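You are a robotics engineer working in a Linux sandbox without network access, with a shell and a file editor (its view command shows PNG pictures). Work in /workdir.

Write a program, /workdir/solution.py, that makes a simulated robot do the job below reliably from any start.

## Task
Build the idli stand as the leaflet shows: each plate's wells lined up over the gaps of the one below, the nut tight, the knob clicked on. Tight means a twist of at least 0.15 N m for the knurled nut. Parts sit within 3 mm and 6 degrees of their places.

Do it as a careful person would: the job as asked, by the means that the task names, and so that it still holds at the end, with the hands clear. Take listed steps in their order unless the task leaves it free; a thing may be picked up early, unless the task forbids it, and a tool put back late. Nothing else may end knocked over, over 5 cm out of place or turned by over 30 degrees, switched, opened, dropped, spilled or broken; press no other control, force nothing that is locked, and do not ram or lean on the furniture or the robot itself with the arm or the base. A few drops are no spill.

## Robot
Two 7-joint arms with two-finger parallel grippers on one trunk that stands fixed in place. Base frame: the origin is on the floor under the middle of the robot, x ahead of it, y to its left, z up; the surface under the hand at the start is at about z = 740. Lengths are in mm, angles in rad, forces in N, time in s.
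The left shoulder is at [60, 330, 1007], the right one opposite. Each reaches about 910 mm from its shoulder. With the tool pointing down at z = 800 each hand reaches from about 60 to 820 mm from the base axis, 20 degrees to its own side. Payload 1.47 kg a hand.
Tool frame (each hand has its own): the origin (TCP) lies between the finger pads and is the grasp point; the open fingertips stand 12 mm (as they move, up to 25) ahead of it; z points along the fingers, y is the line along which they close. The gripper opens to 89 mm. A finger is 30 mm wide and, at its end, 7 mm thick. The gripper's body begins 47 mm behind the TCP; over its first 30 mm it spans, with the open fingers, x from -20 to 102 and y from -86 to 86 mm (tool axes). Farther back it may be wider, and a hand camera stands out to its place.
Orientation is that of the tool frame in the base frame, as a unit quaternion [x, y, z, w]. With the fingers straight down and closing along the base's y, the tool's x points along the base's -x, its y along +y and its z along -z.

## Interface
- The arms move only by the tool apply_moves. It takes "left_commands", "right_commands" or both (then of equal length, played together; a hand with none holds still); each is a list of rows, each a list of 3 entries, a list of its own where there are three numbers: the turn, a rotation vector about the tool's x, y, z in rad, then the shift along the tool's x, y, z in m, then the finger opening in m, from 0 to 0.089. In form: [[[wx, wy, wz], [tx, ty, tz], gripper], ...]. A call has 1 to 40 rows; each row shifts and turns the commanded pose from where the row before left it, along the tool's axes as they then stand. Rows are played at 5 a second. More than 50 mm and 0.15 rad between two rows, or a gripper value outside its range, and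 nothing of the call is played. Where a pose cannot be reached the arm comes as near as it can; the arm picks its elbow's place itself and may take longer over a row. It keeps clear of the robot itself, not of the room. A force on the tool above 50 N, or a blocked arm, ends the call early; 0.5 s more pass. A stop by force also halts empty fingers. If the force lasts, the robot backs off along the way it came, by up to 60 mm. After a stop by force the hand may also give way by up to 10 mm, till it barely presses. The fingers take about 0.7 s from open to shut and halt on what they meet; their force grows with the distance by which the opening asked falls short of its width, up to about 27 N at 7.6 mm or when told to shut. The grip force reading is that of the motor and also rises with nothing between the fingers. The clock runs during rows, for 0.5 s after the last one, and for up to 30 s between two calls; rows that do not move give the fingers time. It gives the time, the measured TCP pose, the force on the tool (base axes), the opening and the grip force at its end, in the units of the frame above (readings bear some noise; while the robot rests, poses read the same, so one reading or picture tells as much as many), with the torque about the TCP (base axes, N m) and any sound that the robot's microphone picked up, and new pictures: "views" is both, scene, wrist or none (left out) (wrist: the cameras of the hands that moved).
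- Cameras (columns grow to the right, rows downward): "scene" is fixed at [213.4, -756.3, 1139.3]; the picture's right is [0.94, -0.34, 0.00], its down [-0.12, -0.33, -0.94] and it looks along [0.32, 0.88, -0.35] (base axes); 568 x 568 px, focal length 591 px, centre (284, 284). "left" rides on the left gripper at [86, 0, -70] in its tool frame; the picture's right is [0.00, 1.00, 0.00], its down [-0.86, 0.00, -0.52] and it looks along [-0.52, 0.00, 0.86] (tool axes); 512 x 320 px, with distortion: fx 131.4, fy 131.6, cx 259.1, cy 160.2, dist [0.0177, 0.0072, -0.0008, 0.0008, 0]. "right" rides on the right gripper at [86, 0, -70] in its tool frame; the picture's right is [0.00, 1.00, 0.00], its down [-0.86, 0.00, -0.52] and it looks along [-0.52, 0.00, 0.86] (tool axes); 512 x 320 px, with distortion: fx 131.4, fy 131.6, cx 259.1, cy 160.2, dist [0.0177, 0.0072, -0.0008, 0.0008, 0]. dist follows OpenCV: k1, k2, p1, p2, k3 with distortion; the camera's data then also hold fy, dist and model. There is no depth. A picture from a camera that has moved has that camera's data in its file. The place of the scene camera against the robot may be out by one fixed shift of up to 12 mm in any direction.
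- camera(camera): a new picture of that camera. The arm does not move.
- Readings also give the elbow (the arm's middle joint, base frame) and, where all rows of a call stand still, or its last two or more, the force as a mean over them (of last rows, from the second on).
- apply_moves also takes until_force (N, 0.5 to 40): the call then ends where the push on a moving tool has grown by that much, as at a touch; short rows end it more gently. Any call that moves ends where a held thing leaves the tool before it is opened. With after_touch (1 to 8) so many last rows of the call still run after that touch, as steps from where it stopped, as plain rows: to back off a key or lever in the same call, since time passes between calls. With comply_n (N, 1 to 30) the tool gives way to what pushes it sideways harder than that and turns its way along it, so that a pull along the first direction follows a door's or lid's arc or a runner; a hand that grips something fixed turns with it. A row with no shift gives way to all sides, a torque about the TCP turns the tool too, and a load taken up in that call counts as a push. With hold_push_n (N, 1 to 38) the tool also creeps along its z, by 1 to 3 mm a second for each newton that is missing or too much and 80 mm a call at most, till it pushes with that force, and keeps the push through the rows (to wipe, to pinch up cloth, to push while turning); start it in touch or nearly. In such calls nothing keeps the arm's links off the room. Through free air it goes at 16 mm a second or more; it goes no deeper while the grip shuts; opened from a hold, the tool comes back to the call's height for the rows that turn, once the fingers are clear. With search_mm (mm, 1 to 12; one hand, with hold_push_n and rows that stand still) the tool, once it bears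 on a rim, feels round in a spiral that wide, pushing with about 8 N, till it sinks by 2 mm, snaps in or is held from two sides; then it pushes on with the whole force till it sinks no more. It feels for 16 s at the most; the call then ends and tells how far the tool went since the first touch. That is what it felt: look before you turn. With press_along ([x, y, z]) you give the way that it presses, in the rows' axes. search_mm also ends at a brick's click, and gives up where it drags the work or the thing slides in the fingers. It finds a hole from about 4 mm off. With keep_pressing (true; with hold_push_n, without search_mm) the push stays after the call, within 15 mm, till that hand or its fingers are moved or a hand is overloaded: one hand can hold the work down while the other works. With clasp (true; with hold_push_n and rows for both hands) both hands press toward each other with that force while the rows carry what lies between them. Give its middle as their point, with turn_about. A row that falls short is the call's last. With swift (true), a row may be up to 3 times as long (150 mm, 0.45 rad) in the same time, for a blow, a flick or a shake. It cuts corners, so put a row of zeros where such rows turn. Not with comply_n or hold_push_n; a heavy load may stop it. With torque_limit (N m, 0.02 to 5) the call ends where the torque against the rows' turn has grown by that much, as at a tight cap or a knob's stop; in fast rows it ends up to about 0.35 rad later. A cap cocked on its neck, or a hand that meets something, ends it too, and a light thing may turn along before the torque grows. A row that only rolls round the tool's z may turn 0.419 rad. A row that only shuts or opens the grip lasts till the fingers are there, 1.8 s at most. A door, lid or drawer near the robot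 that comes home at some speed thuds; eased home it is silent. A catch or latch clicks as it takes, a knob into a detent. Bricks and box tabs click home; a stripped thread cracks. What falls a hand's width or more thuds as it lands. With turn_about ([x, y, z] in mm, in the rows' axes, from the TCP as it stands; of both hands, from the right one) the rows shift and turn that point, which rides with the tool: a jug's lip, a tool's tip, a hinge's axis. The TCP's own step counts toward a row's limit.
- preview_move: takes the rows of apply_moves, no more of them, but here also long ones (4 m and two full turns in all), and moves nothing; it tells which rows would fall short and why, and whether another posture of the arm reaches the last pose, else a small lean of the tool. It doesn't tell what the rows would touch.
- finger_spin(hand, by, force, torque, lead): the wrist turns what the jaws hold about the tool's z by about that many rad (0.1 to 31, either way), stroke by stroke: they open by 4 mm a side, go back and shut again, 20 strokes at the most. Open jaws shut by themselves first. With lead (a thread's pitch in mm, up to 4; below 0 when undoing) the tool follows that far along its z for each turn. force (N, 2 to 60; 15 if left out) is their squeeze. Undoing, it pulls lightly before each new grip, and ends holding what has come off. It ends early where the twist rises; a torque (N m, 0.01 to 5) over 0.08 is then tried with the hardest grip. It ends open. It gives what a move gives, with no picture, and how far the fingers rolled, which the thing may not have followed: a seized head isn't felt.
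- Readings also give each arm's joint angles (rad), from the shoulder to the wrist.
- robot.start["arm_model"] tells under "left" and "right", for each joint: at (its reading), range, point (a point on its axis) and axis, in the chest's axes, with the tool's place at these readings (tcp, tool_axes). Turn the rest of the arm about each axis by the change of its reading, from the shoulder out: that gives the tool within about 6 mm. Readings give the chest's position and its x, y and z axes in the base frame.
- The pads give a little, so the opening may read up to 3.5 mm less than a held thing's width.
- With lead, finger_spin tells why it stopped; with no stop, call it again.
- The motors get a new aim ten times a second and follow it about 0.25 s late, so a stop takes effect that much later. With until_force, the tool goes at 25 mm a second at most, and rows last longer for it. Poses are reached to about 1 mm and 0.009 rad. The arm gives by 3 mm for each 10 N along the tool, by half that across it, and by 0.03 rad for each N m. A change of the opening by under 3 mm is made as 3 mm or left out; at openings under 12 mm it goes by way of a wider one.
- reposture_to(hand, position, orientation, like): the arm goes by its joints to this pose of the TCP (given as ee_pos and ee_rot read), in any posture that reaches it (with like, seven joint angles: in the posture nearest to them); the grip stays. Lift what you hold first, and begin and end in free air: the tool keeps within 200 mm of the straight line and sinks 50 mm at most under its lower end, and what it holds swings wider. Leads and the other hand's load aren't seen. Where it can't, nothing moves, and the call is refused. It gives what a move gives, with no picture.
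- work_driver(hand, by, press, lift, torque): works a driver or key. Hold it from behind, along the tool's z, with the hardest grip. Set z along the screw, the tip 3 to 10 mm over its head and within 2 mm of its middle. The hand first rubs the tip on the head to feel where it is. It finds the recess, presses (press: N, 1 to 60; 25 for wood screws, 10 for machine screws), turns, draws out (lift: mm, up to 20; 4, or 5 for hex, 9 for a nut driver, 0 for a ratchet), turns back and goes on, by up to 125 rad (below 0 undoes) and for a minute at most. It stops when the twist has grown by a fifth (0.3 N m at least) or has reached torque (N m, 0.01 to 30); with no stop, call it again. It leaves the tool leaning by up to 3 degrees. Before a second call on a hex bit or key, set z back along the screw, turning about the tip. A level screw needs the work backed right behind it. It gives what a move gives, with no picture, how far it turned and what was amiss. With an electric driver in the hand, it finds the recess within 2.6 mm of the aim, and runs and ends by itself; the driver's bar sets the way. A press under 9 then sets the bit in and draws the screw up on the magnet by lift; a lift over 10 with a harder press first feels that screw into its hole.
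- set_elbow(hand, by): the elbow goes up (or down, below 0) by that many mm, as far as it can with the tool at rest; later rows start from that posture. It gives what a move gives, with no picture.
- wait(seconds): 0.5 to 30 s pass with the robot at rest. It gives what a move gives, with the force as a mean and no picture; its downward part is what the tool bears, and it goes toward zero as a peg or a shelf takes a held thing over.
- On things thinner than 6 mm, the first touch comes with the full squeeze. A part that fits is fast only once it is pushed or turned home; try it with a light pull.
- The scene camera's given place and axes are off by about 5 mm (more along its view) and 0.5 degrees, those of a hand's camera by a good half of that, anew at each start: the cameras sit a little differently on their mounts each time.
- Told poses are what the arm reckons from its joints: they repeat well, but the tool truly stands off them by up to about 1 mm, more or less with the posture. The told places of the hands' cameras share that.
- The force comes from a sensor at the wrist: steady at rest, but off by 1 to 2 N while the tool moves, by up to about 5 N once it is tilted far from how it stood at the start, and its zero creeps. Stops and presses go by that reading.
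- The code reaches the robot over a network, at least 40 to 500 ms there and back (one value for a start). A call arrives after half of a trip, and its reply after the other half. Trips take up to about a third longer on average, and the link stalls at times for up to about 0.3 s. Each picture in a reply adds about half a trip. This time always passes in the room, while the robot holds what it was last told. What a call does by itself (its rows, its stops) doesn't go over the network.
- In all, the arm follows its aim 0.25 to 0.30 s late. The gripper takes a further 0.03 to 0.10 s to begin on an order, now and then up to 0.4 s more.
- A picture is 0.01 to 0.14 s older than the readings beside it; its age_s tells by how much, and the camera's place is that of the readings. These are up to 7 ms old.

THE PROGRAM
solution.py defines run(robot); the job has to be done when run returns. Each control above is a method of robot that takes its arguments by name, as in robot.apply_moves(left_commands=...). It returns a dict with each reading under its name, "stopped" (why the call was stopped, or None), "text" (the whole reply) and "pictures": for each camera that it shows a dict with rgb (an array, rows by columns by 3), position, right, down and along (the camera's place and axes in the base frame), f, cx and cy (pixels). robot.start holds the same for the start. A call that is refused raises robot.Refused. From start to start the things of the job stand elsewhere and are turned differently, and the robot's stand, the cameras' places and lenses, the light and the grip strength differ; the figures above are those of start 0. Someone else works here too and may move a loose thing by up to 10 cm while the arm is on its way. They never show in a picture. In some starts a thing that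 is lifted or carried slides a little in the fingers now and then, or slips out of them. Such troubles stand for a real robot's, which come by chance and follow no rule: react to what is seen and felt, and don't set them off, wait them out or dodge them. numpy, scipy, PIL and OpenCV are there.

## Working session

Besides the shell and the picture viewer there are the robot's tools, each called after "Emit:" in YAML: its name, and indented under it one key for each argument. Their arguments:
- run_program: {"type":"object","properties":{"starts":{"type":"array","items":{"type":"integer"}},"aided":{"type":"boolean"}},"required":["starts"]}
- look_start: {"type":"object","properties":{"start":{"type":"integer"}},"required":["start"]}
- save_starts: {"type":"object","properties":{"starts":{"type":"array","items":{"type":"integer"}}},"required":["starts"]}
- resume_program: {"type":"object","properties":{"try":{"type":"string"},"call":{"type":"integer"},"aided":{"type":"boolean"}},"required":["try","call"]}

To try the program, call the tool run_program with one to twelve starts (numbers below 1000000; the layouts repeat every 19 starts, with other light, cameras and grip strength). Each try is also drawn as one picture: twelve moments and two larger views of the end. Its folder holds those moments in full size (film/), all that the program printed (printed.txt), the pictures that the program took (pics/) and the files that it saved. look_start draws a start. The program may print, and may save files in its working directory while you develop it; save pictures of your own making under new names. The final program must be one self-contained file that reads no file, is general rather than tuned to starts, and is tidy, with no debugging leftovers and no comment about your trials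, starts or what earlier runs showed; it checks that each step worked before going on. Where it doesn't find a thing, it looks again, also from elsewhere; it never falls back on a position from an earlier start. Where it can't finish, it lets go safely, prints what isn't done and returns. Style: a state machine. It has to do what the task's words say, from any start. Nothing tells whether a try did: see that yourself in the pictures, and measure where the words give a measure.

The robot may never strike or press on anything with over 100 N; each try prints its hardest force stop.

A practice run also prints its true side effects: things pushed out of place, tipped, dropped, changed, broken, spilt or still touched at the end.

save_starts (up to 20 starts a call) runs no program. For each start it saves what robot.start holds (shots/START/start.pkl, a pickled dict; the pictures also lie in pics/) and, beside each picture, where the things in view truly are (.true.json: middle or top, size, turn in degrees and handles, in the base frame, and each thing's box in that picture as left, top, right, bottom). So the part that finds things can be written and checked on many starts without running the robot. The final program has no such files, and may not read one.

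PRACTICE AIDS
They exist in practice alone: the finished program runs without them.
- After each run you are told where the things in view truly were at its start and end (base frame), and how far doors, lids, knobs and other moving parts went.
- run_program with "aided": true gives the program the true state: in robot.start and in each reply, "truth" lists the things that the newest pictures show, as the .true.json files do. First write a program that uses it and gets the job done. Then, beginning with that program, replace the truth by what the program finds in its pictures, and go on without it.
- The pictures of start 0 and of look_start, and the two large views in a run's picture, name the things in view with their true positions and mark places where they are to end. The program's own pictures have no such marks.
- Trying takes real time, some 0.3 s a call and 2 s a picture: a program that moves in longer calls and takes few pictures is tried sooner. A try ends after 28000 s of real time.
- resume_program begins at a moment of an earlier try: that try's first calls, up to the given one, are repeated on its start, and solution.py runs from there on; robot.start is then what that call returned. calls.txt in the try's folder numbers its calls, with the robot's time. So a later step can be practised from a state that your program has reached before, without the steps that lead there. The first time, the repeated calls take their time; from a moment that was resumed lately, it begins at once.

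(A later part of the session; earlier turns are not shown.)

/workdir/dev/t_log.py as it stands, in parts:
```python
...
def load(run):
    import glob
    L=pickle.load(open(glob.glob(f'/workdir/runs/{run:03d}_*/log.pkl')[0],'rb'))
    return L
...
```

```bash
cd /workdir/dev; cat m2_hand.py m4_plan.py
```

```text
class Arm:
    """One arm of the robot: its moves and its newest readings."""

    def __init__(self, robot, side):
        self.robot, self.side = robot, side
        self.model = Kinematics(robot.start, side)
        self.mount = MOUNT
        self.reply = robot.start
        self.aim = self.pose
        self.gap = 89.0

    def read(self, name):
        return np.array(self.reply[f"{self.side}_{name}"], float)

    @property
    def pose(self):
        out = shift(*self.read("ee_pos"))
        out[:3, :3] = Rotation.from_quat(self.read("ee_rot")).as_matrix()
        return out

    @property
    def joints(self):
        return self.read("joint angles")

    @property
    def opening(self):
        return float(self.read("opening"))

    def view(self):
        picture = self.reply["pictures"][self.side]
        camera = np.eye(4)
        camera[:3, :3] = Rotation.from_matrix(np.transpose([picture[axis] for axis in ("right", "down", "along")])).as_matrix()
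        return View(picture, placed(camera @ np.linalg.inv(MOUNT), self.read("ee_pos")), self.mount, self.opening)

    def play(self, poses, **options):
        """Sends the tool through these poses, one row each; tells whether it got to the last."""
        poses = list(poses)
        while poses:
            batch, poses, rows = poses[:40], poses[40:], []
            for pose in batch:
                step, self.aim = np.linalg.inv(self.aim) @ pose, pose
                rows.append([Rotation.from_matrix(step[:3, :3]).as_rotvec().tolist(),
                             (step[:3, 3] / 1000).tolist(), self.gap / 1000])
            extra = {key: value for key, value in options.items() if key != "views" or not poses}
            self.reply = self.robot.apply_moves(**{f"{self.side}_commands": rows}, **extra)
            if self.reply["stopped"] or np.linalg.norm(self.pose[:3, 3] - self.aim[:3, 3]) > 4:
                self.aim = self.pose
                return False
        return True

    def steps(self, keys, stride):
        poses, last = [], self.aim
        for key in keys:
            change = np.linalg.inv(last) @ key
            angle = Rotation.from_matrix(change[:3, :3]).magnitude()
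            poses += list(blend(last, key, int(max(np.linalg.norm(change[:3, 3]) / stride, angle / 0.11)) + 1))
            last = key
        return poses

    def move(self, *keys, stride=30.0, **options):
        """A move through free air."""
        poses = self.steps(keys, stride)
        if not self.play(poses + [poses[-1]] * 2, **options):
            raise Trouble(f"the {self.side} arm did not get there: {self.reply['stopped']}")

    def look(self, *keys, stride=30.0):
        self.move(*(keys or [self.aim]), stride=stride, views="wrist")
        if self.side not in self.reply["pictures"]:
            self.reply["pictures"] = self.robot.camera(camera=self.side)["pictures"]
        return self.view()

    def feel(self, goal, force, stride):
        """A slow move that ends at a touch; tells whether there was one."""
        return not self.play(self.steps([goal], stride), until_force=force)

    def grip(self, gap):
        self.gap = gap
        self.play([self.aim] * 2)

    def reposture(self, q):
        """Goes to a posture along the straight line between the joint angles."""
        start = self.joints
        pieces = int(np.abs(q - start).max() / 1.0) + 1
        for share in np.arange(1, pieces + 1) / pieces:
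            like = start + share * (q - start)
            pose = self.model.frames(like)[1]
            self.reply = self.robot.reposture_to(
                hand=self.side, position=pose[:3, 3].tolist(),
                orientation=Rotation.from_matrix(pose[:3, :3]).as_quat().tolist(), like=like.tolist())
            self.aim = pose
            if self.reply["stopped"]:
                self.aim = self.pose
                raise Trouble(f"the {self.side} arm was stopped: {self.reply['stopped']}")


# --------------------------------------------------------------------------------- planning

LEAN = 37 * DEG
TRAVEL_Z = 1030.0
HOVER = 62.0


@dataclass(eq=False)
class Part:
    kind: Kind
    pose: np.ndarray
    blocked: list = field(default_factory=list)     # directions of closing that met something

    @property
    def middle(self):
        return apply(self.pose, [[0, 0, self.kind.length / 2]])[0]

    @property
    def lowest(self):
        rims = np.vstack([ring(self.kind.radius if not self.kind.hang else 40, z, 16)
                          for z in (-self.kind.hang, self.kind.length)])
        return apply(self.pose, rims)[:, 2].min()

    def pillars(self):
        """Upright cylinders (x, y, radius, top) that hold the part."""
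        kind, (x, y, z), slope = self.kind, self.middle, np.sin(tilt_of(self.pose))
        if kind.hang:
            return [(x, y, kind.radius + 2, z + kind.radius * slope), (x, y, 12, z + kind.length / 2 + 2)]
        return [(x, y, kind.radius + 1 + 2 * slope, z + kind.length / 2 + 1 + 5 * slope)]


@dataclass
class Goal:
    """Where a part is to be put."""
    xy: np.ndarray
    z: float
    hover_z: float
    yaw: float = None       # of a plate's wells
    on_rod: bool = True


@dataclass
class Pick:
    arm: Arm
    part: Part
    hold: np.ndarray        # the part's frame in the tool's axes
    lean: float
    entry: np.ndarray       # the posture at the start of the way down
    way_down: list
    cost: float


class World:
    """What is known of the table."""

    def __init__(self):
        self.parts, self.stack = [], []
        self.rod = self.leaflet = self.top_yaw = None

    @property
    def seat_z(self):
        return BOSS_Z + sum(kind.length for kind in self.stack)

    def stand_pillars(self):
        x, y = self.rod
        top = (KNOB.radius, ROD_TOP + 20) if KNOB in self.stack else (ROD_RADIUS + 1, ROD_TOP)
        return [(x, y, PLATE.radius + 2, self.seat_z), (x, y, *top)]

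    def clearance(self, points, radii, pillars):
        """The least gap between balls and the leaflet or the pillars, for each set of balls."""
        gap = np.full(points.shape[:-1], 100.0)
        for x, y, radius, top in pillars:
            gap = np.minimum(gap, np.maximum(np.hypot(points[..., 0] - x, points[..., 1] - y) - radius,
                                             points[..., 2] - top))
        if self.leaflet is not None:
            back, along, up = np.moveaxis(apply(np.linalg.inv(self.leaflet), points), -1, 0)
            gap = np.minimum(gap, np.maximum.reduce([
                up * np.sin(LEAFLET_LEAN) - back * np.cos(LEAFLET_LEAN),
                np.abs(along) - LEAFLET_WIDTH / 2, up - LEAFLET_HEIGHT]) - 8)
        return (gap - radii).min(-1)

    def pillars(self, but=None):
        return [pillar for part in self.parts if part is not but for pillar in part.pillars()]


def crowding(gap, wanted):
    """0 with the wanted gap to spare, 1 at a touch."""
    return np.clip(1 - gap / wanted, 0, 3) ** 2


def grasp_frames(part, leans):
    """Ways to take a part: its frame, the tool in that frame, the lean and a cost."""
    kind, axis = part.kind, part.pose[:3, 2]
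    corner = shift(-FINGER_HALF_WIDTH, 0, -finger_reach(kind.width))
    if tilt_of(part.pose) > 65 * DEG:
        for sign in (1, -1):
            bore = sign * unit(axis * [1, 1, 0])
            frame = np.eye(4)
            frame[:3] = np.column_stack([-UP, np.cross(bore, -UP), bore, part.middle - bore * kind.length / 2])
            yield frame, shift(kind.radius - 25.5, 0, -6.5) @ hand_pose(0, LEAN) @ corner, LEAN, 0.0
        return
    downhill = np.arctan2(axis[1], axis[0]) - yaw_of(part.pose)
    lifts = (0, 2) if kind is SPACER and tilt_of(part.pose) > 6 * DEG else (0,)
    for facing in downhill + np.arange(24) * 15 * DEG:
        for lift in lifts:
            for lean in leans:
                tips = shift(-1, 0, 0) @ hand_pose(0, lean) @ corner if lean else \
                    hand_pose(0, 0) @ shift(0, 0, corner[2, 3])
                yield part.pose, turn("z", facing) @ shift(0, 0, kind.grip_z + lift) @ tips, lean, 0.1 * lift


def looks_before(grasp):
    """The poses from which a part is looked at, and the last stop above it."""
    side = unit(grasp[:3, 1] * [1, 1, 0])
    return [placed(grasp, grasp[:3, 3] + across * side + height * UP)
            for across, height in ((40, 80), (-40, 80), (0, 30))]


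def entry_above(pose, shoulder):
    """The pose at travelling height from which the hand comes down."""
    out = (pose[:3, 3] - shoulder) * [1, 1, 0]
    reach = np.linalg.norm(out)
    return placed(pose, shoulder * [1, 1, 0] + out * min(1, max(0.75, 600 / reach)) + TRAVEL_Z * UP)


def carry_paths(frame, hold, goal, shoulder):
    """Candidate paths of the tool that bring a part from this frame down to its goal."""
    lifted = placed(frame, frame[:3, 3] + UP * np.clip(805 - frame[2, 3], 0, 50))
    if tilt_of(frame) > 65 * DEG:
        lifted[2, 3] += 30
    level = levelled(lifted)
    hover = np.append(goal.xy, goal.hover_z)
    away = (level[:3, 3] - hover) * [1, 1, 0]
    gate = hover + unit(away) * min(np.linalg.norm(away), 150)
    if goal.yaw is None:
        closing = (level @ np.linalg.inv(hold))[:3, 1]
        bearing = np.arctan2(*(goal.xy - shoulder[:2])[::-1])
        turns = wrap(bearing + np.arange(-80, 81, 20) * DEG - np.arctan2(-closing[0], closing[1]))
    else:
        turns = wrap(goal.yaw - yaw_of(level), 120 * DEG) + np.array([-120, 0, 120]) * DEG
    for angle in turns:
        for drawn in (0, 100):
            low = placed(level, level[:3, 3] + drawn * unit((shoulder - level[:3, 3]) * [1, 1, 0]) + drawn * 0.3 * UP)
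            keys = [placed(turn("z", angle * share) @ level, position) for share, position in
                    ((0.4, (low[:3, 3] + gate) / 2), (0.8, gate), (1, hover), (1, np.append(goal.xy, goal.z)))]
            chain = [frame, lifted, low] + keys
            poses = [blend(a, b, count) for a, b, count in zip(chain, chain[1:], (1, 4, 5, 5, 3, 4))]
            yield np.concatenate(poses) @ np.linalg.inv(hold), 0.04 * abs(angle) + drawn / 2000


class Planner:
    """Chooses grasps, postures and paths that stay in reach and clear of things."""
    DESCENT = 4             # the last poses of a carry path go down to the goal

    def __init__(self, world):
        self.world = world

    def room_for_gripper(self, paths, opening, pillars):
        balls = gripper_balls(opening)
        return self.world.clearance(apply(paths, balls[:, :3]), balls[:, 3], pillars)

    def arm_cost(self, arm, q, paths):
        track, miss = arm.model.follow(q, paths)
        strain = arm.model.strain(track)
        gap = self.world.clearance(arm.model.link_balls(track), 65, self.world.stand_pillars())
        return strain.max(1) + 0.3 * strain.mean(1) + crowding(gap.min(1), 25) + 5 * (miss > 0.004), track

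    def carry_cost(self, paths, part, hold):
        """What carry paths cost for coming near things with the gripper or the part."""
        loose, stand = self.world.pillars(but=part), self.world.stand_pillars()
        flight, kind = paths[:, :-self.DESCENT], part.kind
        rim = apply(flight @ hold, ring(kind.radius - 10, kind.length / 2 - kind.hang / 2, 14))
        return (crowding(self.room_for_gripper(paths[:, 1:], kind.width, loose).min(1), 8)
                + crowding(self.room_for_gripper(flight, kind.width, stand).min(1), 15)
                + crowding(self.world.clearance(rim[:, 1:], 12, loose + stand).min(1), 10))

    def grasp_cost(self, part, grasp, way_down):
        """What a grasp costs for coming near the table or the things round the part."""
        opening, pillars = part.kind.width + 14, self.world.pillars(but=part) + self.world.stand_pillars()
        balls = gripper_balls(opening)
        under = apply(grasp, balls[:, :3])[:, 2] - balls[:, 3]
        tips = balls[:, 3] < 4
        cost = crowding(under[~tips].min() - min(BOARD_Z, part.lowest + 5), 5)
        if part.kind is SPACER and 6 * DEG < tilt_of(part.pose) < 65 * DEG:
            prop = part.middle - 14 * unit(part.pose[:3, 2] * [1, 1, 0])
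            pillars.append((*prop[:2], 7, part.lowest + 9))
            cost += crowding(under[tips].min() - part.lowest - 1, 2)
        cost += sum(0.6 * (abs(grasp[:3, 1] @ closing) > 0.85) for closing in part.blocked)
        return (cost + crowding(self.room_for_gripper(grasp[None], opening, pillars)[0], 5)
                + crowding(self.room_for_gripper(way_down[1:], 60, pillars).min(), 10))

    def pick(self, arm, part, goal, leans):
        """The best way for this arm to take a part to a goal, or None."""
        grasps, rows = [], []
        for frame, tool, lean, cost in grasp_frames(part, leans):
            grasp, hold = frame @ tool, np.linalg.inv(tool)
            postures = arm.model.postures(grasp, 3)
            if not postures:
                continue
            looks = looks_before(grasp)
            keys = [entry_above(looks[0], arm.model.shoulder)] + looks
            way_up = np.concatenate([keys[:0:-1], blend(keys[1], keys[0], 4)])
            cost += self.grasp_cost(part, grasp, way_up)
            if cost < 1:
                paths, costs = map(np.array, zip(*carry_paths(frame, hold, goal, arm.model.shoulder)))
                costs = costs + cost + self.carry_cost(paths, part, hold)
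                down, track = self.arm_cost(arm, np.array(postures), np.array([way_up] * len(postures)))
                for q, extra, entry in zip(postures, down, track[:, -1]):
                    grasps.append(Pick(arm, part, hold, lean, entry, keys, 0.0))
                    rows += [(c + 0.6 * extra, len(grasps) - 1, q, path) for path, c in zip(paths, costs) if extra < 1.4]
        rows = sorted(rows, key=lambda row: row[0])[:700]
        if not rows:
            return None
        costs, owners, q, paths = map(np.array, zip(*rows))
        costs = costs + self.arm_cost(arm, q, paths)[0]
        best = grasps[owners[costs.argmin()]]
        best.cost = costs.min()
        return best if best.cost < 2.2 else None

    def carry(self, arm, part, hold, goal):
        """The best path from where the arm holds a part now to the pose above its goal, or None."""
        paths, costs = map(np.array, zip(*carry_paths(arm.aim @ hold, hold, goal, arm.model.shoulder)))
        costs = costs + self.carry_cost(paths, part, hold)
        costs = costs + self.arm_cost(arm, np.tile(arm.joints, (len(paths), 1)), paths)[0]
        return paths[costs.argmin(), :-self.DESCENT] if costs.min() < 2.2 else None

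    def joint_route(self, arm, q):
        """Postures by way of which the empty hand gets to a posture in free air."""
        model, pillars = arm.model, self.world.pillars() + self.world.stand_pillars()
        start = arm.joints
        middle = (start + q) / 2
        best = None
        for via in (middle, middle - [0, 0.3, 0, 0, 0, 0, 0], middle - [0, 0.5, 0, 0.3, 0, 0, 0],
                    np.array([middle[0], -0.4, middle[2], 1.9, 0, 1.5, middle[6]])):
            line = np.vstack([np.linspace(start, via, 14), np.linspace(via, q, 14)])
            tool = model.frames(line)[1]
            gap = min(self.room_for_gripper(tool, 89, pillars).min(), tool[:, 2, 3].min() - 840,
                      self.world.clearance(model.link_balls(line), 65, pillars).min())
            if best is None or min(gap, 30) > best[0]:
                best = min(gap, 30), [q] if via is middle else [via, q]
        return best[1]
```

```bash
cd /workdir/dev; cat d_log.py d_model.py d_util.py | cut -c1-260; echo ----; cat d_job1.py d_job2.py | cut -c1-220; echo ---; cat d_job4.py d_job5.py d_job6.py | cut -c1-220
```

```text
import pickle, time
class Spy:
    """dev only: logs replies"""
    def __init__(self, robot):
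        self._r=robot; self.start=robot.start; self.Refused=robot.Refused; self.log=[]; self.tag='start'; self.n=0; self.truth=robot.start.get('truth'); self.extra={}
        self.note('start',{},robot.start)
    def note(self,name,kw,r):
        e={k:v for k,v in r.items() if k not in('pictures','truth')}
        e.update(call=self.n,name=name,tag=self.tag,kw={k:(v if 'commands' not in k else len(v)) for k,v in kw.items()},extra=dict(self.extra))
        if r.get('pictures'):
            e['truth']=r.get('truth')
            e['pictures']={c:{**p,'rgb':cv2.imencode('.png',p['rgb'],[cv2.IMWRITE_PNG_COMPRESSION,1])[1]} for c,p in r['pictures'].items()}
        if r.get('truth'): self.truth=r['truth']
        self.log.append(e)
    def __getattr__(self,name):
        f=getattr(self._r,name)
        def g(**kw):
            self.n+=1; r=f(**kw); self.note(name,kw,r); return r
        return g
    def save(self): pickle.dump(self.log,open('log.pkl','wb'))

MODEL0={'arm_model': {'left': {'at': [1.46102, -0.60929, -0.87581, 2.1759, -0.46269, 1.40447, -2.37504], 'range': [[-3.05433, 3.05433], [-2.02458, 2.05949], [-3.05433, 3.05433], [-0.05236, 3.15905], [-3.05433, 3.05433], [-1.65806, 3.10669], [-3.05433, 3.05433]

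KN={'idli plate':PLATE,'brass spacer':SPACER,'drip hood':HOOD,'knurled nut':NUT,'black lifting knob':KNOB}
def tpose(t):
    k=KN[t['name']]; h=k.length+k.hang
    return shift(*t['centre'])@turn('z',(t['yaw']-30)*DEG)@shift(0,0,k.hang-h/2)
def run(robot):
    np.set_printoptions(precision=1,suppress=True,linewidth=190)
    robot=Spy(robot)
    if 'arm_model' not in robot.start: robot.start={**robot.start,**MODEL0}
    try: job(robot)
    except Exception:
        import traceback; traceback.print_exc(file=__import__('sys').stdout)
    robot.save()
def goto(pl,arm,q):
    if arm.aim[2,3]<TRAVEL_Z-15: arm.move(entry_above(arm.aim,arm.model.shoulder))
    for v in pl.joint_route(arm,q): arm.reposture(v)
def park(pl,arm):
    s=1 if arm.side=='left' else -1
    goto(pl,arm,arm.model.postures(shift(380,s*480,1050)@hand_pose(s*30*DEG,0),1)[0])
def last(arm): return arm.reply['text'].split('chest axes')[-1].split('\n',1)[-1][:400]
----

KN={'idli plate':PLATE,'brass spacer':SPACER,'drip hood':HOOD,'knurled nut':NUT,'black lifting knob':KNOB}
def tpose(t):
    k=KN[t['name']]; h=k.length+k.hang
    return shift(*t['centre'])@turn('z',(t['yaw']-30)*DEG)@shift(0,0,k.hang-h/2)
def run(robot):
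    np.set_printoptions(precision=1,suppress=True,linewidth=190)
    robot=Spy(robot)
    try: job(robot)
    except Exception:
        import traceback; traceback.print_exc(file=__import__('sys').stdout)
    robot.save()
def goto(pl,arm,q):
    if arm.aim[2,3]<TRAVEL_Z-15: arm.move(entry_above(arm.aim,arm.model.shoulder))
    for v in pl.joint_route(arm,q): arm.reposture(v)
def park(pl,arm):
    s=1 if arm.side=='left' else -1
    goto(pl,arm,arm.model.postures(shift(380,s*480,1050)@hand_pose(s*30*DEG,0),1)[0])
def job(robot):
    arms={h:Arm(robot,h) for h in SIDES}; w=World(); pl=Planner(w)
    def tr(kind,near):
        t=min([t for t in robot.truth if KN.get(t['name']) is kind],key=lambda t:np.linalg.norm(np.array(t['centre'])-near)); return t
    def show(kind,near):
        t=tr(kind,near); f=[t for t in robot.truth if 'foot' in t['name']][0]; return t['centre'],t['yaw'],t['tilt'],'foot',f['centre'],f['yaw'],f['tilt']
    for t in robot.truth:
        if 'foot' in t['name']: w.rod=np.array(t['centre'][:2])
        if t['name'] in KN: w.parts.append(Part(KN[t['name']],tpose(t)))
    w.leaflet=shift(w.rod[0]+140,65,TABLE_Z)
    for a in arms.values(): park(pl,a)
    last=None
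    for n,kind in enumerate(STEPS[:11]):
        goal=Goal(w.rod,w.seat_z,ROD_TOP+HOVER,w.top_yaw+60*DEG if kind is PLATE and n else None)
        picks=[pl.pick(arms['left' if p.middle[1]>w.rod[1] else 'right'],p,goal,(LEAN,)) for p in w.parts if p.kind is kind]
        pk=min([p for p in picks if p],key=lambda p:p.cost+0.2*(p.arm is not last)); arm,part=pk.arm,pk.part
        if last and last is not arm: park(pl,last)
        last=arm
        print('==',n,kind.name,arm.side,part.middle,'cost %.2f'%pk.cost,'call',robot.n)
        robot.tag='pre'; robot.extra=dict(kind=kind.name,step=n,pose=part.pose)
        arm.gap=60; goto(pl,arm,pk.entry)
        arm.look(*pk.way_down[:2]); arm.look(pk.way_down[2]); arm.gap=kind.width+14; arm.look(pk.way_down[3])
        grasp=part.pose@np.linalg.inv(pk.hold)
        arm.move(placed(grasp,grasp[:3,3]+12*UP)); hit=arm.feel(grasp,3,2.5); arm.grip(0)
        print('  grip',hit,arm.opening,(arm.pose-grasp)[:3,3],arm.joints)
        robot.tag='grip'; arm.look()
        path=pl.carry(arm,part,pk.hold,goal); robot.tag='lift'; arm.look(path[0],stride=15); print('  lifted',show(kind,(arm.pose@pk.hold)[:3,3]))
        w.parts.remove(part); robot.tag='hover'
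        top=path[-1]; side=unit(top[:3,1]*[1,1,0])
        arm.move(*path[1:]); arm.look(placed(top,top[:3,3]+40*side)); arm.look(placed(top,top[:3,3]-40*side))
        f=[t for t in robot.truth if 'foot' in t['name']][0]; w.rod=np.array(f['centre'][:2])
        at=lambda z,d=(0,0): placed(top@pk.hold,np.append(w.rod+d,z))@np.linalg.inv(pk.hold)
        robot.tag='near'; arm.look(at(ROD_TOP+20),at(ROD_TOP+6)); print('  near',show(kind,(arm.pose@pk.hold)[:3,3]),arm.joints)
        z=lambda:(arm.pose@pk.hold)[:3,3]
        if n in (0,1):
            for d in [(1,0),(2,0),(3,0),(-1,0),(-2,0),(-3,0),(0,1),(0,2),(0,3),(0,-1),(0,-2),(0,-3)]:
                arm.move(at(ROD_TOP+5,d),stride=8); a=z(); hit=arm.feel(at(ROD_TOP-12,d),2.0,1.5)
                print('   probe',d,a,hit,z(),arm.read('wrist_force'),arm.read('moment')*1000); arm.move(at(ROD_TOP+5,d),stride=5)
            robot.tag='near'; arm.look(at(ROD_TOP+6)); print('  near',show(kind,z()))
        hit=arm.feel(at(ROD_TOP-14),2.5,1.5); print('  thread',hit,z())
        if hit: break
        hit=arm.feel(at(w.seat_z-8),4,4); print('  seat',hit,z(),'want',w.seat_z,arm.read('wrist_force'))
        robot.tag='seat'; arm.grip(kind.width+14)
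        back=arm.aim[:3,1]; back=-np.array([back[1],-back[0],0]); p=arm.aim[:3,3]; seat=z()
        robot.tag='after'; arm.look(placed(arm.aim,p+back*6+UP*6),placed(arm.aim,p+back*40+UP*50)); print('  placed',show(kind,seat))
        arm.look(placed(arm.aim,(p+back*30)*[1,1,0]+UP*1020))
        if kind is PLATE: w.top_yaw=yaw_of(top@pk.hold)
        w.stack.append(kind)
    print('end call',robot.n)

def job(robot):
    arms={h:Arm(robot,h) for h in SIDES}; w=World(); pl=Planner(w); arm=arms['right']; arm.gap=0
    robot.truth=robot.camera(camera='scene')['truth']
    def tr(kind,near):
        return min([t for t in robot.truth if KN.get(t['name']) is kind],key=lambda t:np.linalg.norm(np.array(t['centre'])-near))
    def show(kind,near):
        robot.camera(camera='scene')
        t=tr(kind,near); f=[t for t in robot.truth if 'foot' in t['name']][0]; return t['centre'],t['yaw'],t['tilt'],'foot',f['centre'],f['yaw'],f['tilt']
    for t in robot.truth:
        if 'foot' in t['name']: w.rod=np.array(t['centre'][:2])
    for t in robot.truth:
        if t['name'] in KN and np.linalg.norm(np.array(t['centre'][:2])-w.rod)>30: w.parts.append(Part(KN[t['name']],tpose(t)))
    w.leaflet=shift(w.rod[0]+140,65,TABLE_Z); w.stack=list(STEPS[:7]); w.top_yaw=(107-30)*DEG
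    print(show(SPACER,[568,110,920]),[(p.kind.name,p.middle) for p in w.parts])
    def release(arm,kind):
        arm.grip(kind.width+14)
        back=arm.aim[:3,1]; back=-np.array([back[1],-back[0],0]); p=arm.aim[:3,3]
        robot.tag='after'; arm.look(placed(arm.aim,p+back*6+UP*6),placed(arm.aim,p+back*40+UP*50))
        arm.look(placed(arm.aim,(p+back*30)*[1,1,0]+UP*1020))
    w.stack.append(SPACER); arm.gap=34; park(pl,arm); prev=arms['left']; arm=prev; arm.gap=89
    for dist,lean in ((70,0),):
        tip=np.append(w.rod,ROD_TOP)
        cam=shift(86,0,-70)
        T=hand_pose(-60*DEG,0)
        T=placed(T,tip+np.array([-np.cos(-60*DEG),-np.sin(-60*DEG),0])*(-30)+UP*40)
        goto(pl,arm,arm.model.postures(placed(T,T[:3,3]+UP*60),1)[0]); robot.tag='tip'; arm.look(T); arm.look(placed(T,T[:3,3]-UP*45+np.array([np.cos(-60*DEG),np.sin(-60*DEG),0])*10))
        arm.move(T,placed(T,T[:3,3]+UP*60))
    for n in range(8,12):
        kind=STEPS[n]
        goal=Goal(w.rod,w.seat_z,ROD_TOP+HOVER,w.top_yaw+60*DEG if kind is PLATE and n else None)
        picks=[pl.pick(arms['left' if p.middle[1]>w.rod[1] else 'right'],p,goal,(LEAN,)) for p in w.parts if p.kind is kind]
        pk=min([p for p in picks if p],key=lambda p:p.cost+0.2*(p.arm is not prev)); arm,part=pk.arm,pk.part
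        if prev is not arm: park(pl,prev)
        prev=arm
        print('==',n,kind.name,arm.side,part.middle,'cost %.2f'%pk.cost,'call',robot.n)
        robot.tag='pre'; robot.extra=dict(kind=kind.name,step=n,pose=part.pose)
        arm.gap=60; goto(pl,arm,pk.entry)
        arm.look(*pk.way_down[:2]); arm.look(pk.way_down[2]); arm.gap=kind.width+14; arm.look(pk.way_down[3])
        grasp=part.pose@np.linalg.inv(pk.hold)
        arm.move(placed(grasp,grasp[:3,3]+12*UP)); hit=arm.feel(grasp,3,2.5); arm.grip(0)
        print('  grip',hit,arm.opening,(arm.pose-grasp)[:3,3],arm.joints)
        robot.tag='grip'; arm.look()
        path=pl.carry(arm,part,pk.hold,goal); robot.tag='lift'; arm.look(path[0],stride=15); print('  lifted',show(kind,(arm.pose@pk.hold)[:3,3]))
        w.parts.remove(part); robot.tag='hover'
        top=path[-1]; side=unit(top[:3,1]*[1,1,0])
        arm.move(*path[1:]); arm.look(placed(top,top[:3,3]+40*side)); arm.look(placed(top,top[:3,3]-40*side))
        f=[t for t in robot.truth if 'foot' in t['name']][0]; w.rod=np.array(f['centre'][:2])
        at=lambda z,d=(0,0): placed(top@pk.hold,np.append(w.rod+d,z))@np.linalg.inv(pk.hold)
        robot.tag='near'; arm.look(at(ROD_TOP+20),at(ROD_TOP+6)); print('  near',show(kind,(arm.pose@pk.hold)[:3,3]),arm.joints)
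        z=lambda:(arm.pose@pk.hold)[:3,3]
        for d in [(0,0),(-1,0),(1,0),(0,1),(0,-1)]:
            d=np.array(d,float); want=w.rod+d
            arm.move(at(ROD_TOP+10,d),stride=4); e1=z()[:2]-want
            arm.move(at(ROD_TOP+7,d-e1),stride=2); e2=z()[:2]-want
            arm.move(at(ROD_TOP+4,d-e1-e2),stride=2); e3=z()[:2]-want
            hit=arm.feel(at(ROD_TOP-5,d-e1-e2-e3*0.5),2.0,0.6); print('  thread',d,e1,e2,e3,hit,z(),arm.read('wrist_force'),'call',robot.n)
            if not hit: break
        d=z()[:2]-w.rod
        if kind is NUT: hit=arm.feel(placed(arm.aim,arm.aim[:3,3]-UP*20),2.5,0.8); print('  nut',hit,z(),arm.read('wrist_force'),'call',robot.n)
        if hit and kind is not NUT: break
        if not hit: hit=arm.feel(at(w.seat_z-8),4,4); print('  seat',hit,z(),'want',w.seat_z,arm.read('wrist_force'))
        robot.tag='seat'; seat=z(); release(arm,kind); print('  placed',show(kind,seat))
        if kind is PLATE: w.top_yaw=yaw_of(top@pk.hold)
        w.stack.append(kind)
    print('end call',robot.n)
---

def job(robot):
    arms={h:Arm(robot,h) for h in SIDES}; w=World(); pl=Planner(w); arm=arms['left']
    robot.camera(camera='scene')
    def show(names=('nut','foot','knob','hood')):
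        robot.camera(camera='scene')
        return [(t['name'][-5:],t['centre'],t['yaw'],t['tilt']) for t in robot.truth if any(n in t['name'] for n in names) and 'board' not in t['name']]
    w.rod=np.array([568,110.]); w.leaflet=shift(w.rod[0]+140,65,TABLE_Z); w.stack=list(STEPS[:12])
    w.parts=[Part(KNOB,tpose(t)) for t in robot.truth if 'knob' in t['name']]
    arm.gap=44; arm.move(placed(arm.aim,[568,110,896+3+25.2]),stride=10); arm.move(arm.aim@turn('z',-0.8)); arm.grip(0); print(arm.opening,arm.read('moment'),show())
    for k in range(16):
        arm.play([arm.aim@turn('z',0.02)]+[arm.aim@turn('z',0.02)]*2); m=arm.read('moment'); print(k,'%.2f'%m[2],'%.3f'%yaw_of(arm.pose@turn('y',np.pi)),last(arm)[:80],show(('nut','foot')) if k%3==2 else '')
        if abs(m[2])>0.42: break
    print(show()); arm.grip(44); arm.move(placed(arm.aim,arm.aim[:3,3]+UP*90)); print(show(),'call',robot.n); park(pl,arm)
    arm=arms['right']; kind=KNOB; goal=Goal(w.rod,ROD_TOP-15,ROD_TOP+HOVER); pk=pl.pick(arm,w.parts[0],goal,(LEAN,)); part=pk.part
    robot.tag='pre'; robot.extra=dict(kind=kind.name,step=12,pose=part.pose)
    arm.gap=60; goto(pl,arm,pk.entry)
    arm.look(*pk.way_down[:2]); arm.look(pk.way_down[2]); arm.gap=kind.width+14; arm.look(pk.way_down[3])
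    grasp=part.pose@np.linalg.inv(pk.hold)
    arm.move(placed(grasp,grasp[:3,3]+12*UP)); hit=arm.feel(grasp,3,2.5); robot.tag='open'; arm.look(); arm.grip(0)
    print('  grip',hit,arm.opening,(arm.pose-grasp)[:3,3],arm.joints)
    robot.tag='grip'; arm.look()
    path=pl.carry(arm,part,pk.hold,goal); robot.tag='lift'; arm.look(path[0],stride=15); print('  lifted',show(('knob',)))
    w.parts.remove(part); robot.tag='hover'
    top=path[-1]; side=unit(top[:3,1]*[1,1,0])
    arm.move(*path[1:]); arm.look(placed(top,top[:3,3]+40*side)); arm.look(placed(top,top[:3,3]-40*side))
    at=lambda z,d=(0,0): placed(top@pk.hold,np.append(w.rod+d,z))@np.linalg.inv(pk.hold)
    robot.tag='near'; arm.look(at(ROD_TOP+20),at(ROD_TOP+6)); print('  near',show(('knob',)))
    z=lambda:(arm.pose@pk.hold)[:3,3]
    for d in [(0,0),(-1,0),(1,0),(0,1),(0,-1)]:
        d=np.array(d,float); want=w.rod+d
        arm.move(at(ROD_TOP+10,d),stride=4); e1=z()[:2]-want
        arm.move(at(ROD_TOP+7,d-e1),stride=2); e2=z()[:2]-want
        arm.move(at(ROD_TOP+4,d-e1-e2),stride=2); e3=z()[:2]-want
        hit=arm.feel(at(ROD_TOP-20,d-e1-e2-e3*0.5),2.0,0.6); print('  thread',d,hit,z(),arm.read('wrist_force'),last(arm)[:60],show(('knob',)),'call',robot.n)
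        if z()[2]<ROD_TOP-4: break
    arm.grip(kind.width+14); print(show(('knob',)))
    back=arm.aim[:3,1]; back=-np.array([back[1],-back[0],0]); p=arm.aim[:3,3]
    robot.tag='after'; arm.look(placed(arm.aim,p+back*6+UP*6),placed(arm.aim,p+back*40+UP*50)); print(show(('knob',)),'call',robot.n)
    park(pl,arm); arm=arms['left']; arm.gap=0; arm.grip(0)
    T=shift(568,110,955+25.5)@hand_pose(-20*DEG,0); w.stack.append(KNOB)
    goto(pl,arm,arm.model.postures(placed(T,T[:3,3]+UP*40),1)[0]); arm.look(T)
    for f in (3,6,10,15,20,28):
        hit=arm.feel(placed(T,T[:3,3]-UP*25),f,0.8); print('press',f,hit,arm.pose[2,3]-25.5,arm.read('wrist_force'),last(arm)[:200],[k for k in arm.reply if not k.startswith(('left','right'))],show(('knob',)))
        if 'click' in arm.reply['text']: break
    arm.look(placed(T,T[:3,3]+UP*40)); print(show())
    print('end call',robot.n)

def job(robot):
    arms={h:Arm(robot,h) for h in SIDES}; arm=arms['left']
    def show():
        robot.camera(camera='scene')
        return [(t['name'][-5:],t['centre'][2] if 'foot' not in t['name'] else t['centre'],t['yaw']) for t in sorted(robot.truth,key=lambda t:t['centre'][2]) if abs(t['centre'][0]-568)<20 and abs(t['centre'][1]-110)<20 a
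    arm.gap=44; arm.move(placed(arm.aim,[568,110,896+3+25.2]),stride=10); arm.move(arm.aim@turn('z',-1.5)); print(arm.read('moment')*1000,show())
    for tq in (0.24,0.3,0.36):
        m0=arm.read('moment')[2]; arm.grip(0); a=arm.pose; t0=arm.reply['clock']
        arm.play([arm.aim@turn('z',0.04*k) for k in range(1,26)],hold_push_n=12,torque_limit=tq)
        print('turn %.2f %.0f s'%(tq,arm.reply['clock']-t0),'%.2f'%yaw_of(np.linalg.inv(a)@arm.pose),arm.pose[:3,3],arm.opening,arm.read('wrist_force'),'%.2f'%(arm.read('moment')[2]-m0),last(arm),show(),'call',robot.n)
        arm.aim=arm.pose; arm.grip(44); print('   ',arm.pose[:3,3],show()); arm.move(placed(arm.aim@turn('z',-0.5),[568,110,896+3+25.2]))
    print('end call',robot.n)

def job(robot):
    arms={h:Arm(robot,h) for h in SIDES}; w=World(); pl=Planner(w); w.rod=np.array([2000.,0])
    robot.tag='survey'
    for side,s in (('left',1),('right',-1)):
        a=arms[side]
        if a.aim[2,3]<1030: a.move(placed(a.aim,a.aim[:3,3]*[1,1,0]+1030*UP))
    for side,s in (('left',1),('right',-1)):
        a=arms[side]
        for x,y,f,lean in ((550,70+s*190,10,-15),(550,100+s*390,20,-20),(400,100+s*300,20,-25)):
            T=shift(x,y,1030)@hand_pose(s*f*DEG+np.arctan2(y-s*330,x-60)+s*15*DEG,lean*DEG)
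            qs=a.model.postures(T,4)
            if not qs: print('none',side,x,y); continue
            q=min(qs,key=lambda q:np.abs(q-a.joints).max())
            for v in pl.joint_route(a,q): a.reposture(v)
            a.look()
        park(pl,a)
```

```bash
cd /workdir/dev; cat t_lib.py t_shape.py t_col.py mont.py | cut -c1-220; ls ../runs; ls ../shots/0 ../shots/0/pics; python3 -c "
import json;d=json.load(open('../shots/9/pics/000_scene.true.json'));print(json.dumps(d)[:3500])"
```

```text
import sys,glob,pickle,time,os
from mont import mont
for f in ('m0_head','m1_arm','m3_view','m3_fit','m2_hand','m3_find','m4_plan'):
    if os.path.exists(f+'.py'): exec(compile(open(f+'.py').read(),f+'.py','exec'))
np.set_printoptions(precision=2,suppress=True,linewidth=190)
KN={'idli plate':PLATE,'brass spacer':SPACER,'drip hood':HOOD,'knurled nut':NUT,'black lifting knob':KNOB}
def tpose(t):
    k=KN[t['name']]; h=k.length+k.hang
    return shift(*t['centre'])@turn('z',(t['yaw']-30)*DEG)@shift(0,0,k.hang-h/2)
def loadrun(run,start=None):
    return pickle.load(open(glob.glob(f'/workdir/runs/{run:03d}_start{"*" if start is None else start}/log.pkl')[0],'rb'))
def starts(run): return sorted(int(p.split('start')[-1]) for p in glob.glob(f'/workdir/runs/{run:03d}_start*') if os.path.exists(p+'/log.pkl'))
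def mkview(e,c,mount):
    p=dict(e['pictures'][c]); p['rgb']=cv2.imdecode(p['rgb'],1)
    C=np.eye(4); C[:3,:3]=Rotation.from_matrix(np.transpose([p[a] for a in ('right','down','along')])).as_matrix()
    v=View(p,placed(C@np.linalg.inv(MOUNT),e[c+'_ee_pos']),mount,e[c+'_opening']); v.e=e; v.side=c; v.raw=p['rgb']; return v
def calib(L,c):
    vs=[mkview(e,c,MOUNT) for e in L if c in e.get('pictures',{}) and e.get(c+'_opening',0)>88][:4]
    for v in vs: v.pose=MOUNT; v.open[2:-2,2:-2]=1
    o=segments(apply(np.linalg.inv(MOUNT),np.vstack([GRIPPER_EDGES,GRIPPER_EDGES*[1,-1,1]])),1.0)
    d,s=fit(lambda e:o,MOUNT,vs,[1.8,1.8,3.6,.004,.004,.004]); return MOUNT@np.linalg.inv(d)@MOUNT
def allviews(L,mounts=None):
    M=mounts or {c:calib(L,c) for c in SIDES}
    return [mkview(e,c,M[c]) for e in L for c in e.get('pictures',{}) if c!='scene' and c+'_ee_pos' in e]
def alltruth(L):
    out={}
    for e in L:
        for t in e.get('truth') or []: out[(t['name'],tuple(np.round(np.array(t['centre'])/15)))]=t
    return list(out.values())
def zoom(v,pts,centre,half,k,gamma=0.7):
    c=np.round(v.project(np.array([centre],float))[0]).astype(int)
    im=cv2.getRectSubPix(v.raw,(2*half,2*half),(float(c[0])-0.5,float(c[1])-0.5)); im=(255*(im/255.)**gamma).astype(np.uint8)
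    im=cv2.resize(im,None,fx=k,fy=k,interpolation=cv2.INTER_CUBIC)
    for p in (v.project(pts) if len(pts) else []):
        q=np.round((p-c+half+0.5)*k-0.5).astype(int)
        if (q>=0).all() and (q<2*half*k).all(): im[q[1],q[0]]=(255,0,0)
    return im
exec(open('t_lib.py').read()); exec(open('m3_shape.py').read())
M=pickle.load(open('/tmp/M0.pkl','rb')); 
groups={}
for run in (8,10,12):
    for v in allviews(loadrun(run),M):
        x=v.e['extra']
        if v.e['tag']=='pre': groups.setdefault((x['kind'],run,x['step']),[x['pose'],[]])[1].append(v)
def plate(p):
    R,zb,rb,zs,dw,rw,d1,d2,a2,rh,rh2,Rh,zt,rbore=p
    c=[(dw,k*120*DEG,zs,rw) for k in range(3)]+[(d,(60+k*120+a)*DEG,zs,r) for k in range(3) for d,a,r in ((d1,0,rh),(d2,a2,rh2),(d2,-a2,rh2))]
    return Shape(((Rh,zs,zt),),tuple(c)+((0,0,zt,rbore),),(R,zb,rb))
models={'plate':(plate,[66.7,2,1.3,2,39.5,24.5,41,54.6,8.5,2.2,2.2,10,11,4.8],[1,1,1,1,1,1,1,1,1,1,1,1,1,1]),
 'hood':(lambda p:Shape(((p[0],p[1]-0.5,p[1]),(p[2],p[3],p[4])),((0,0,p[4],p[5]),)),[68,-9,10,3,11,4.8],[1,0.01,1,1,1,1]),
 'spacer':(lambda p:Shape(((p[0],0,p[1]),),((0,0,p[1],p[2]),)),[10,13,4.8],[1,1,1]),
 'nut':(lambda p:Shape(((p[0],0,p[1]),),((0,0,p[1],p[2]),)),[14,12,4],[1,1,1]),
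 'knob':(lambda p:Shape(((p[0],0,p[1]),(p[2],p[1],p[3]))),[9,17,17,31],[1,1,1,1])}
def learn(make,p,sig,sets,spread):
    p=np.array(p,float); p0=p.copy(); poses=[g[0] for g in sets]
    for it in range(4):
        sh=make(p); A=np.diag(1/np.square(sig)); b=-A@(p-p0); sup=[]
        for gi,(pose0,vs) in enumerate(sets):
            pose,s=fit(sh,pose0,vs,spread); poses[gi]=pose; sup.append(s); Jp=[];Jg=[];O=[];W=[]
            for v in vs:
                eye=apply(np.linalg.inv(pose),[v.eye])[0]; P,_=sh.contours(eye); vis=~sh.hides(P,eye); e=Edges(v,pose,sh,3)
                px=v.project(apply(pose,P[vis])); keep=np.array([(np.abs(e.pixels-q).sum(1)<1e-6).any() for q in px]); cols=[]
                if keep.sum()!=len(e.pixels): continue
                for k in range(len(p)):
                    for d in (-1e-4,1e-4):
                        q=p.copy(); q[k]+=d; P2=make(q).contours(eye)[0]
                        if len(P2)==len(P): break
                    cols.append(((v.project(apply(pose,P2[vis]))-px)[keep]*e.normal).sum(1)/d)
                o,t=e.nearest(1.0); Jp.append(e.jacobian); Jg.append(np.array(cols).T); O.append(o); W.append(t/0.5**2)
            Jp,Jg,O,W=np.vstack(Jp),np.vstack(Jg),np.concatenate(O),np.concatenate(W)
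            Hi=np.linalg.inv(Jp.T*W@Jp+np.diag(1/np.maximum(spread,1e-6)**2)); B=Jg.T*W@Jp
            A+=Jg.T*W@Jg-B@Hi@B.T; b+=Jg.T*W@O-B@Hi@(Jp.T*W@O)
        p=p+np.linalg.solve(A,b)
    return p,poses,sup
if __name__=='__main__':
  ims=[]
  for kind,(make,p,sig) in models.items():
    sets=[g for k,g in groups.items() if k[0]==kind]
    p,poses,sup=learn(make,p,sig,sets,np.array([3,3,3,.03,.03,.06 if kind=='plate' else 0]))
    print(kind,p)
    for g,q,s in zip(sets,poses,sup): x=np.linalg.inv(g[0])@q; print('   ',g[1][0].side,q[:3,3]-g[0][:3,3],Rotation.from_matrix(x[:3,:3]).as_rotvec()/DEG,s)
    for v in sets[0][1][1:]:
        big=kind in('plate','hood'); ims.append(zoom(v,apply(poses[0],make(p)(apply(np.linalg.inv(poses[0]),[v.eye])[0])[0]),poses[0][:3,3]+(0 if not big else (v.eye-poses[0][:3,3])*[.2,.2,0]),*((100,2) if big else (25,8
  mont(ims,4,'/tmp/a.png')
exec(open('t_lib.py').read())
X,Y=np.meshgrid(np.arange(1000,200,-2.5),np.arange(780,-520,-2.5),indexing='ij'); G=np.stack([X,Y,0*X+757],-1)
pts={k:[] for k in 'table wood plate hood foot spacer nut knob'.split()}
for s in starts(15):
    L=loadrun(15,s); T=alltruth(L)
    for v in allviews(L):
        lg=np.log(v.rgb+12); F=np.dstack([lg[...,0]-lg[...,1],lg[...,2]-lg[...,1],lg.mean(2)]).astype(np.float32)
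        uv=v.project(G); f=sample(F,uv); ok=sample(v.open,uv)>0.99
        c=f[ok]; ref=np.median(c[c[:,0]<np.percentile(c[:,0],20)],0)
        def add(k,P):
            uv=v.project(np.array(P,float)[None]); x=sample(F,uv)[0][sample(v.open,uv)[0]>0.99]; pts[k]+=list(x-ref)
        for t in T:
            c=np.array(t['centre']); n=t['name']
            if n=='idli plate': add('plate',np.vstack([ring(r,0,9) for r in (20,40,55)])+c)
            if n=='drip hood': add('hood',np.vstack([ring(r,0,19) for r in (20,40,55)])+c-5*UP)
            if 'foot' in n: add('foot',np.vstack([ring(r,0,19) for r in (20,45)])+c-88*UP); add('table',ring(75,0,50)+c-92*UP)
            if 'spacer' in n: add('spacer',ring(5,0,6)+c)
            if 'nut' in n: add('nut',ring(7,0,12)+c)
            if 'knob' in n: add('knob',ring(7,8,12)+c)
            if 'board' in n: add('wood',np.array([[x,y,0] for x in (140,150) for y in range(-60,60,5)]+[[x,y,0] for x in (-155,) for y in range(-140,140,9)])+c)
im=np.full((900,1300,3),255,np.uint8)
col=dict(table=(0,160,0),wood=(255,140,0),plate=(120,120,120),hood=(0,0,255),foot=(0,200,200),spacer=(255,0,0),nut=(255,0,255),knob=(0,0,0))
for k,p in pts.items():
    p=np.array(p); print(k,len(p),*[np.percentile(p[:,i],[2,20,50,80,98]) for i in range(3)])
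    for a,b,l in p[np.random.permutation(len(p))[:1200]]:
        cv2.circle(im,(int(100+a*700),int(200-b*600)),1,col[k],-1); cv2.circle(im,(int(750+a*700),int(250-l*300)),1,col[k],-1)
cv2.imwrite('/tmp/a.png',im[...,::-1])
import sys, pickle, numpy as np, cv2
def mont(ims, cols, out, scale=1.0, labels=None):
    ims=[cv2.resize(i,None,fx=scale,fy=scale,interpolation=cv2.INTER_CUBIC) if scale!=1 else i.copy() for i in ims]
    h=max(i.shape[0] for i in ims); w=max(i.shape[1] for i in ims)
    rows=-(-len(ims)//cols)
    W=np.zeros((rows*h,cols*w,3),np.uint8)
    for k,i in enumerate(ims):
        if i.ndim==2: i=np.dstack([i]*3)
        i=np.ascontiguousarray(i)
        if labels: cv2.putText(i,str(labels[k]),(3,14),0,0.45,(255,255,0),1,cv2.LINE_AA)
        W[k//cols*h:k//cols*h+i.shape[0],k%cols*w:k%cols*w+i.shape[1]]=i
    cv2.imwrite(out,W[...,::-1])
002_start16
003_start0
004_start0
005_start0
007_start0
008_start0
009_start0
010_start0
011_start0
012_start0
013_start0
014_start0
015_start22
015_start24
015_start25
015_start27
015_start28
015_start29
015_start30
015_start31
015_start33
015_start35
015_start36
015_start37
../shots/0:
pics
start.pkl

../shots/0/pics:
000_left.json
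000_left.png
000_left.true.json
000_right.json
000_right.png
000_right.true.json
000_scene.json
000_scene.png
000_scene.true.json
{"time_s": 0.0, "things": [{"name": "idli stand foot", "centre": [440.0, 66.0, 832.0], "size": [116.0, 116.0, 184.0], "yaw": -9.0, "tilt": 0, "foot_top_z": [740.0, 924.0], "box": [165, 223, 238, 350]}, {"name": "idli plate", "centre": [393.0, 411.0, 759.0], "size": [142.0, 142.0, 20.0], "yaw": 100.0, "tilt": 0, "foot_top_z": [749.0, 769.0], "box": [66, 274, 140, 294]}, {"name": "brass spacer", "centre": [620.0, 496.0, 751.0], "size": [20.0, 20.0, 13.0], "yaw": -15.0, "tilt": 43, "foot_top_z": [737.0, 764.0], "box": [184, 259, 193, 265]}, {"name": "idli plate", "centre": [393.0, 239.0, 759.0], "size": [142.0, 142.0, 20.0], "yaw": 165.0, "tilt": 0, "foot_top_z": [749.0, 769.0], "box": [93, 292, 175, 318]}, {"name": "brass spacer", "centre": [548.0, 192.0, 758.0], "size": [20.0, 20.0, 13.0], "yaw": -150.0, "tilt": 16, "foot_top_z": [748.0, 768.0], "box": [217, 291, 229, 301]}, {"name": "idli plate", "centre": [547.0, 325.0, 759.0], "size": [142.0, 142.0, 20.0], "yaw": 130.0, "tilt": 0, "foot_top_z": [749.0, 769.0], "box": [156, 271, 227, 292]}, {"name": "brass spacer", "centre": [595.0, 200.0, 759.0], "size": [20.0, 20.0, 13.0], "yaw": 90.0, "tilt": 0, "foot_top_z": [753.0, 766.0], "box": [238, 285, 248, 295]}, {"name": "idli plate", "centre": [391.0, -114.0, 759.0], "size": [142.0, 142.0, 20.0], "yaw": -172.0, "tilt": 0, "foot_top_z": [749.0, 769.0], "box": [174, 349, 283, 395]}, {"name": "brass spacer", "centre": [534.0, -80.0, 759.0], "size": [20.0, 20.0, 13.0], "yaw": 88.0, "tilt": 0, "foot_top_z": [753.0, 766.0], "box": [295, 333, 309, 346]}, {"name": "idli plate", "centre": [386.0, -286.0, 759.0], "size": [142.0, 142.0, 20.0], "yaw": 113.0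, "tilt": 0, "foot_top_z": [749.0, 769.0], "box": [235, 394, 368, 461]}, {"name": "brass spacer", "centre": [526.0, -330.0, 759.0], "size": [20.0, 20.0, 13.0], "yaw": 88.0, "tilt": 0, "foot_top_z": [753.0, 766.0], "box": [414, 395, 432, 413]}, {"name": "drip hood", "centre": [542.0, -205.0, 759.0], "size": [142.0, 142.0, 20.0], "yaw": 88.0, "tilt": 0, "foot_top_z": [749.0, 769.0], "box": [308, 352, 416, 396]}, {"name": "knurled nut", "centre": [743.0, -261.0, 746.0], "size": [28.0, 28.0, 12.0], "yaw": -148.0, "tilt": 0, "foot_top_z": [740.0, 752.0], "box": [482, 347, 504, 362]}, {"name": "black lifting knob", "centre": [600.0, -335.0, 764.0], "size": [34.0, 34.0, 31.0], "yaw": 106.0, "tilt": 0, "foot_top_z": [749.0, 780.0], "box": [455, 370, 485, 401]}, {"name": "plate board", "centre": [470.0, 325.0, 749.0], "size": [325.0, 310.0, 18.0], "yaw": -90.0, "tilt": 0, "foot_top_z": [740.0, 758.0], "box": [55, 264, 266, 334]}, {"name": "hood board", "centre": [465.0, -203.0, 749.0], "size": [325.0, 310.0, 18.0], "yaw": -92.0, "tilt": 0, "foot_top_z": [740.0, 758.0], "box": [153, 328, 500, 498]}]}
```

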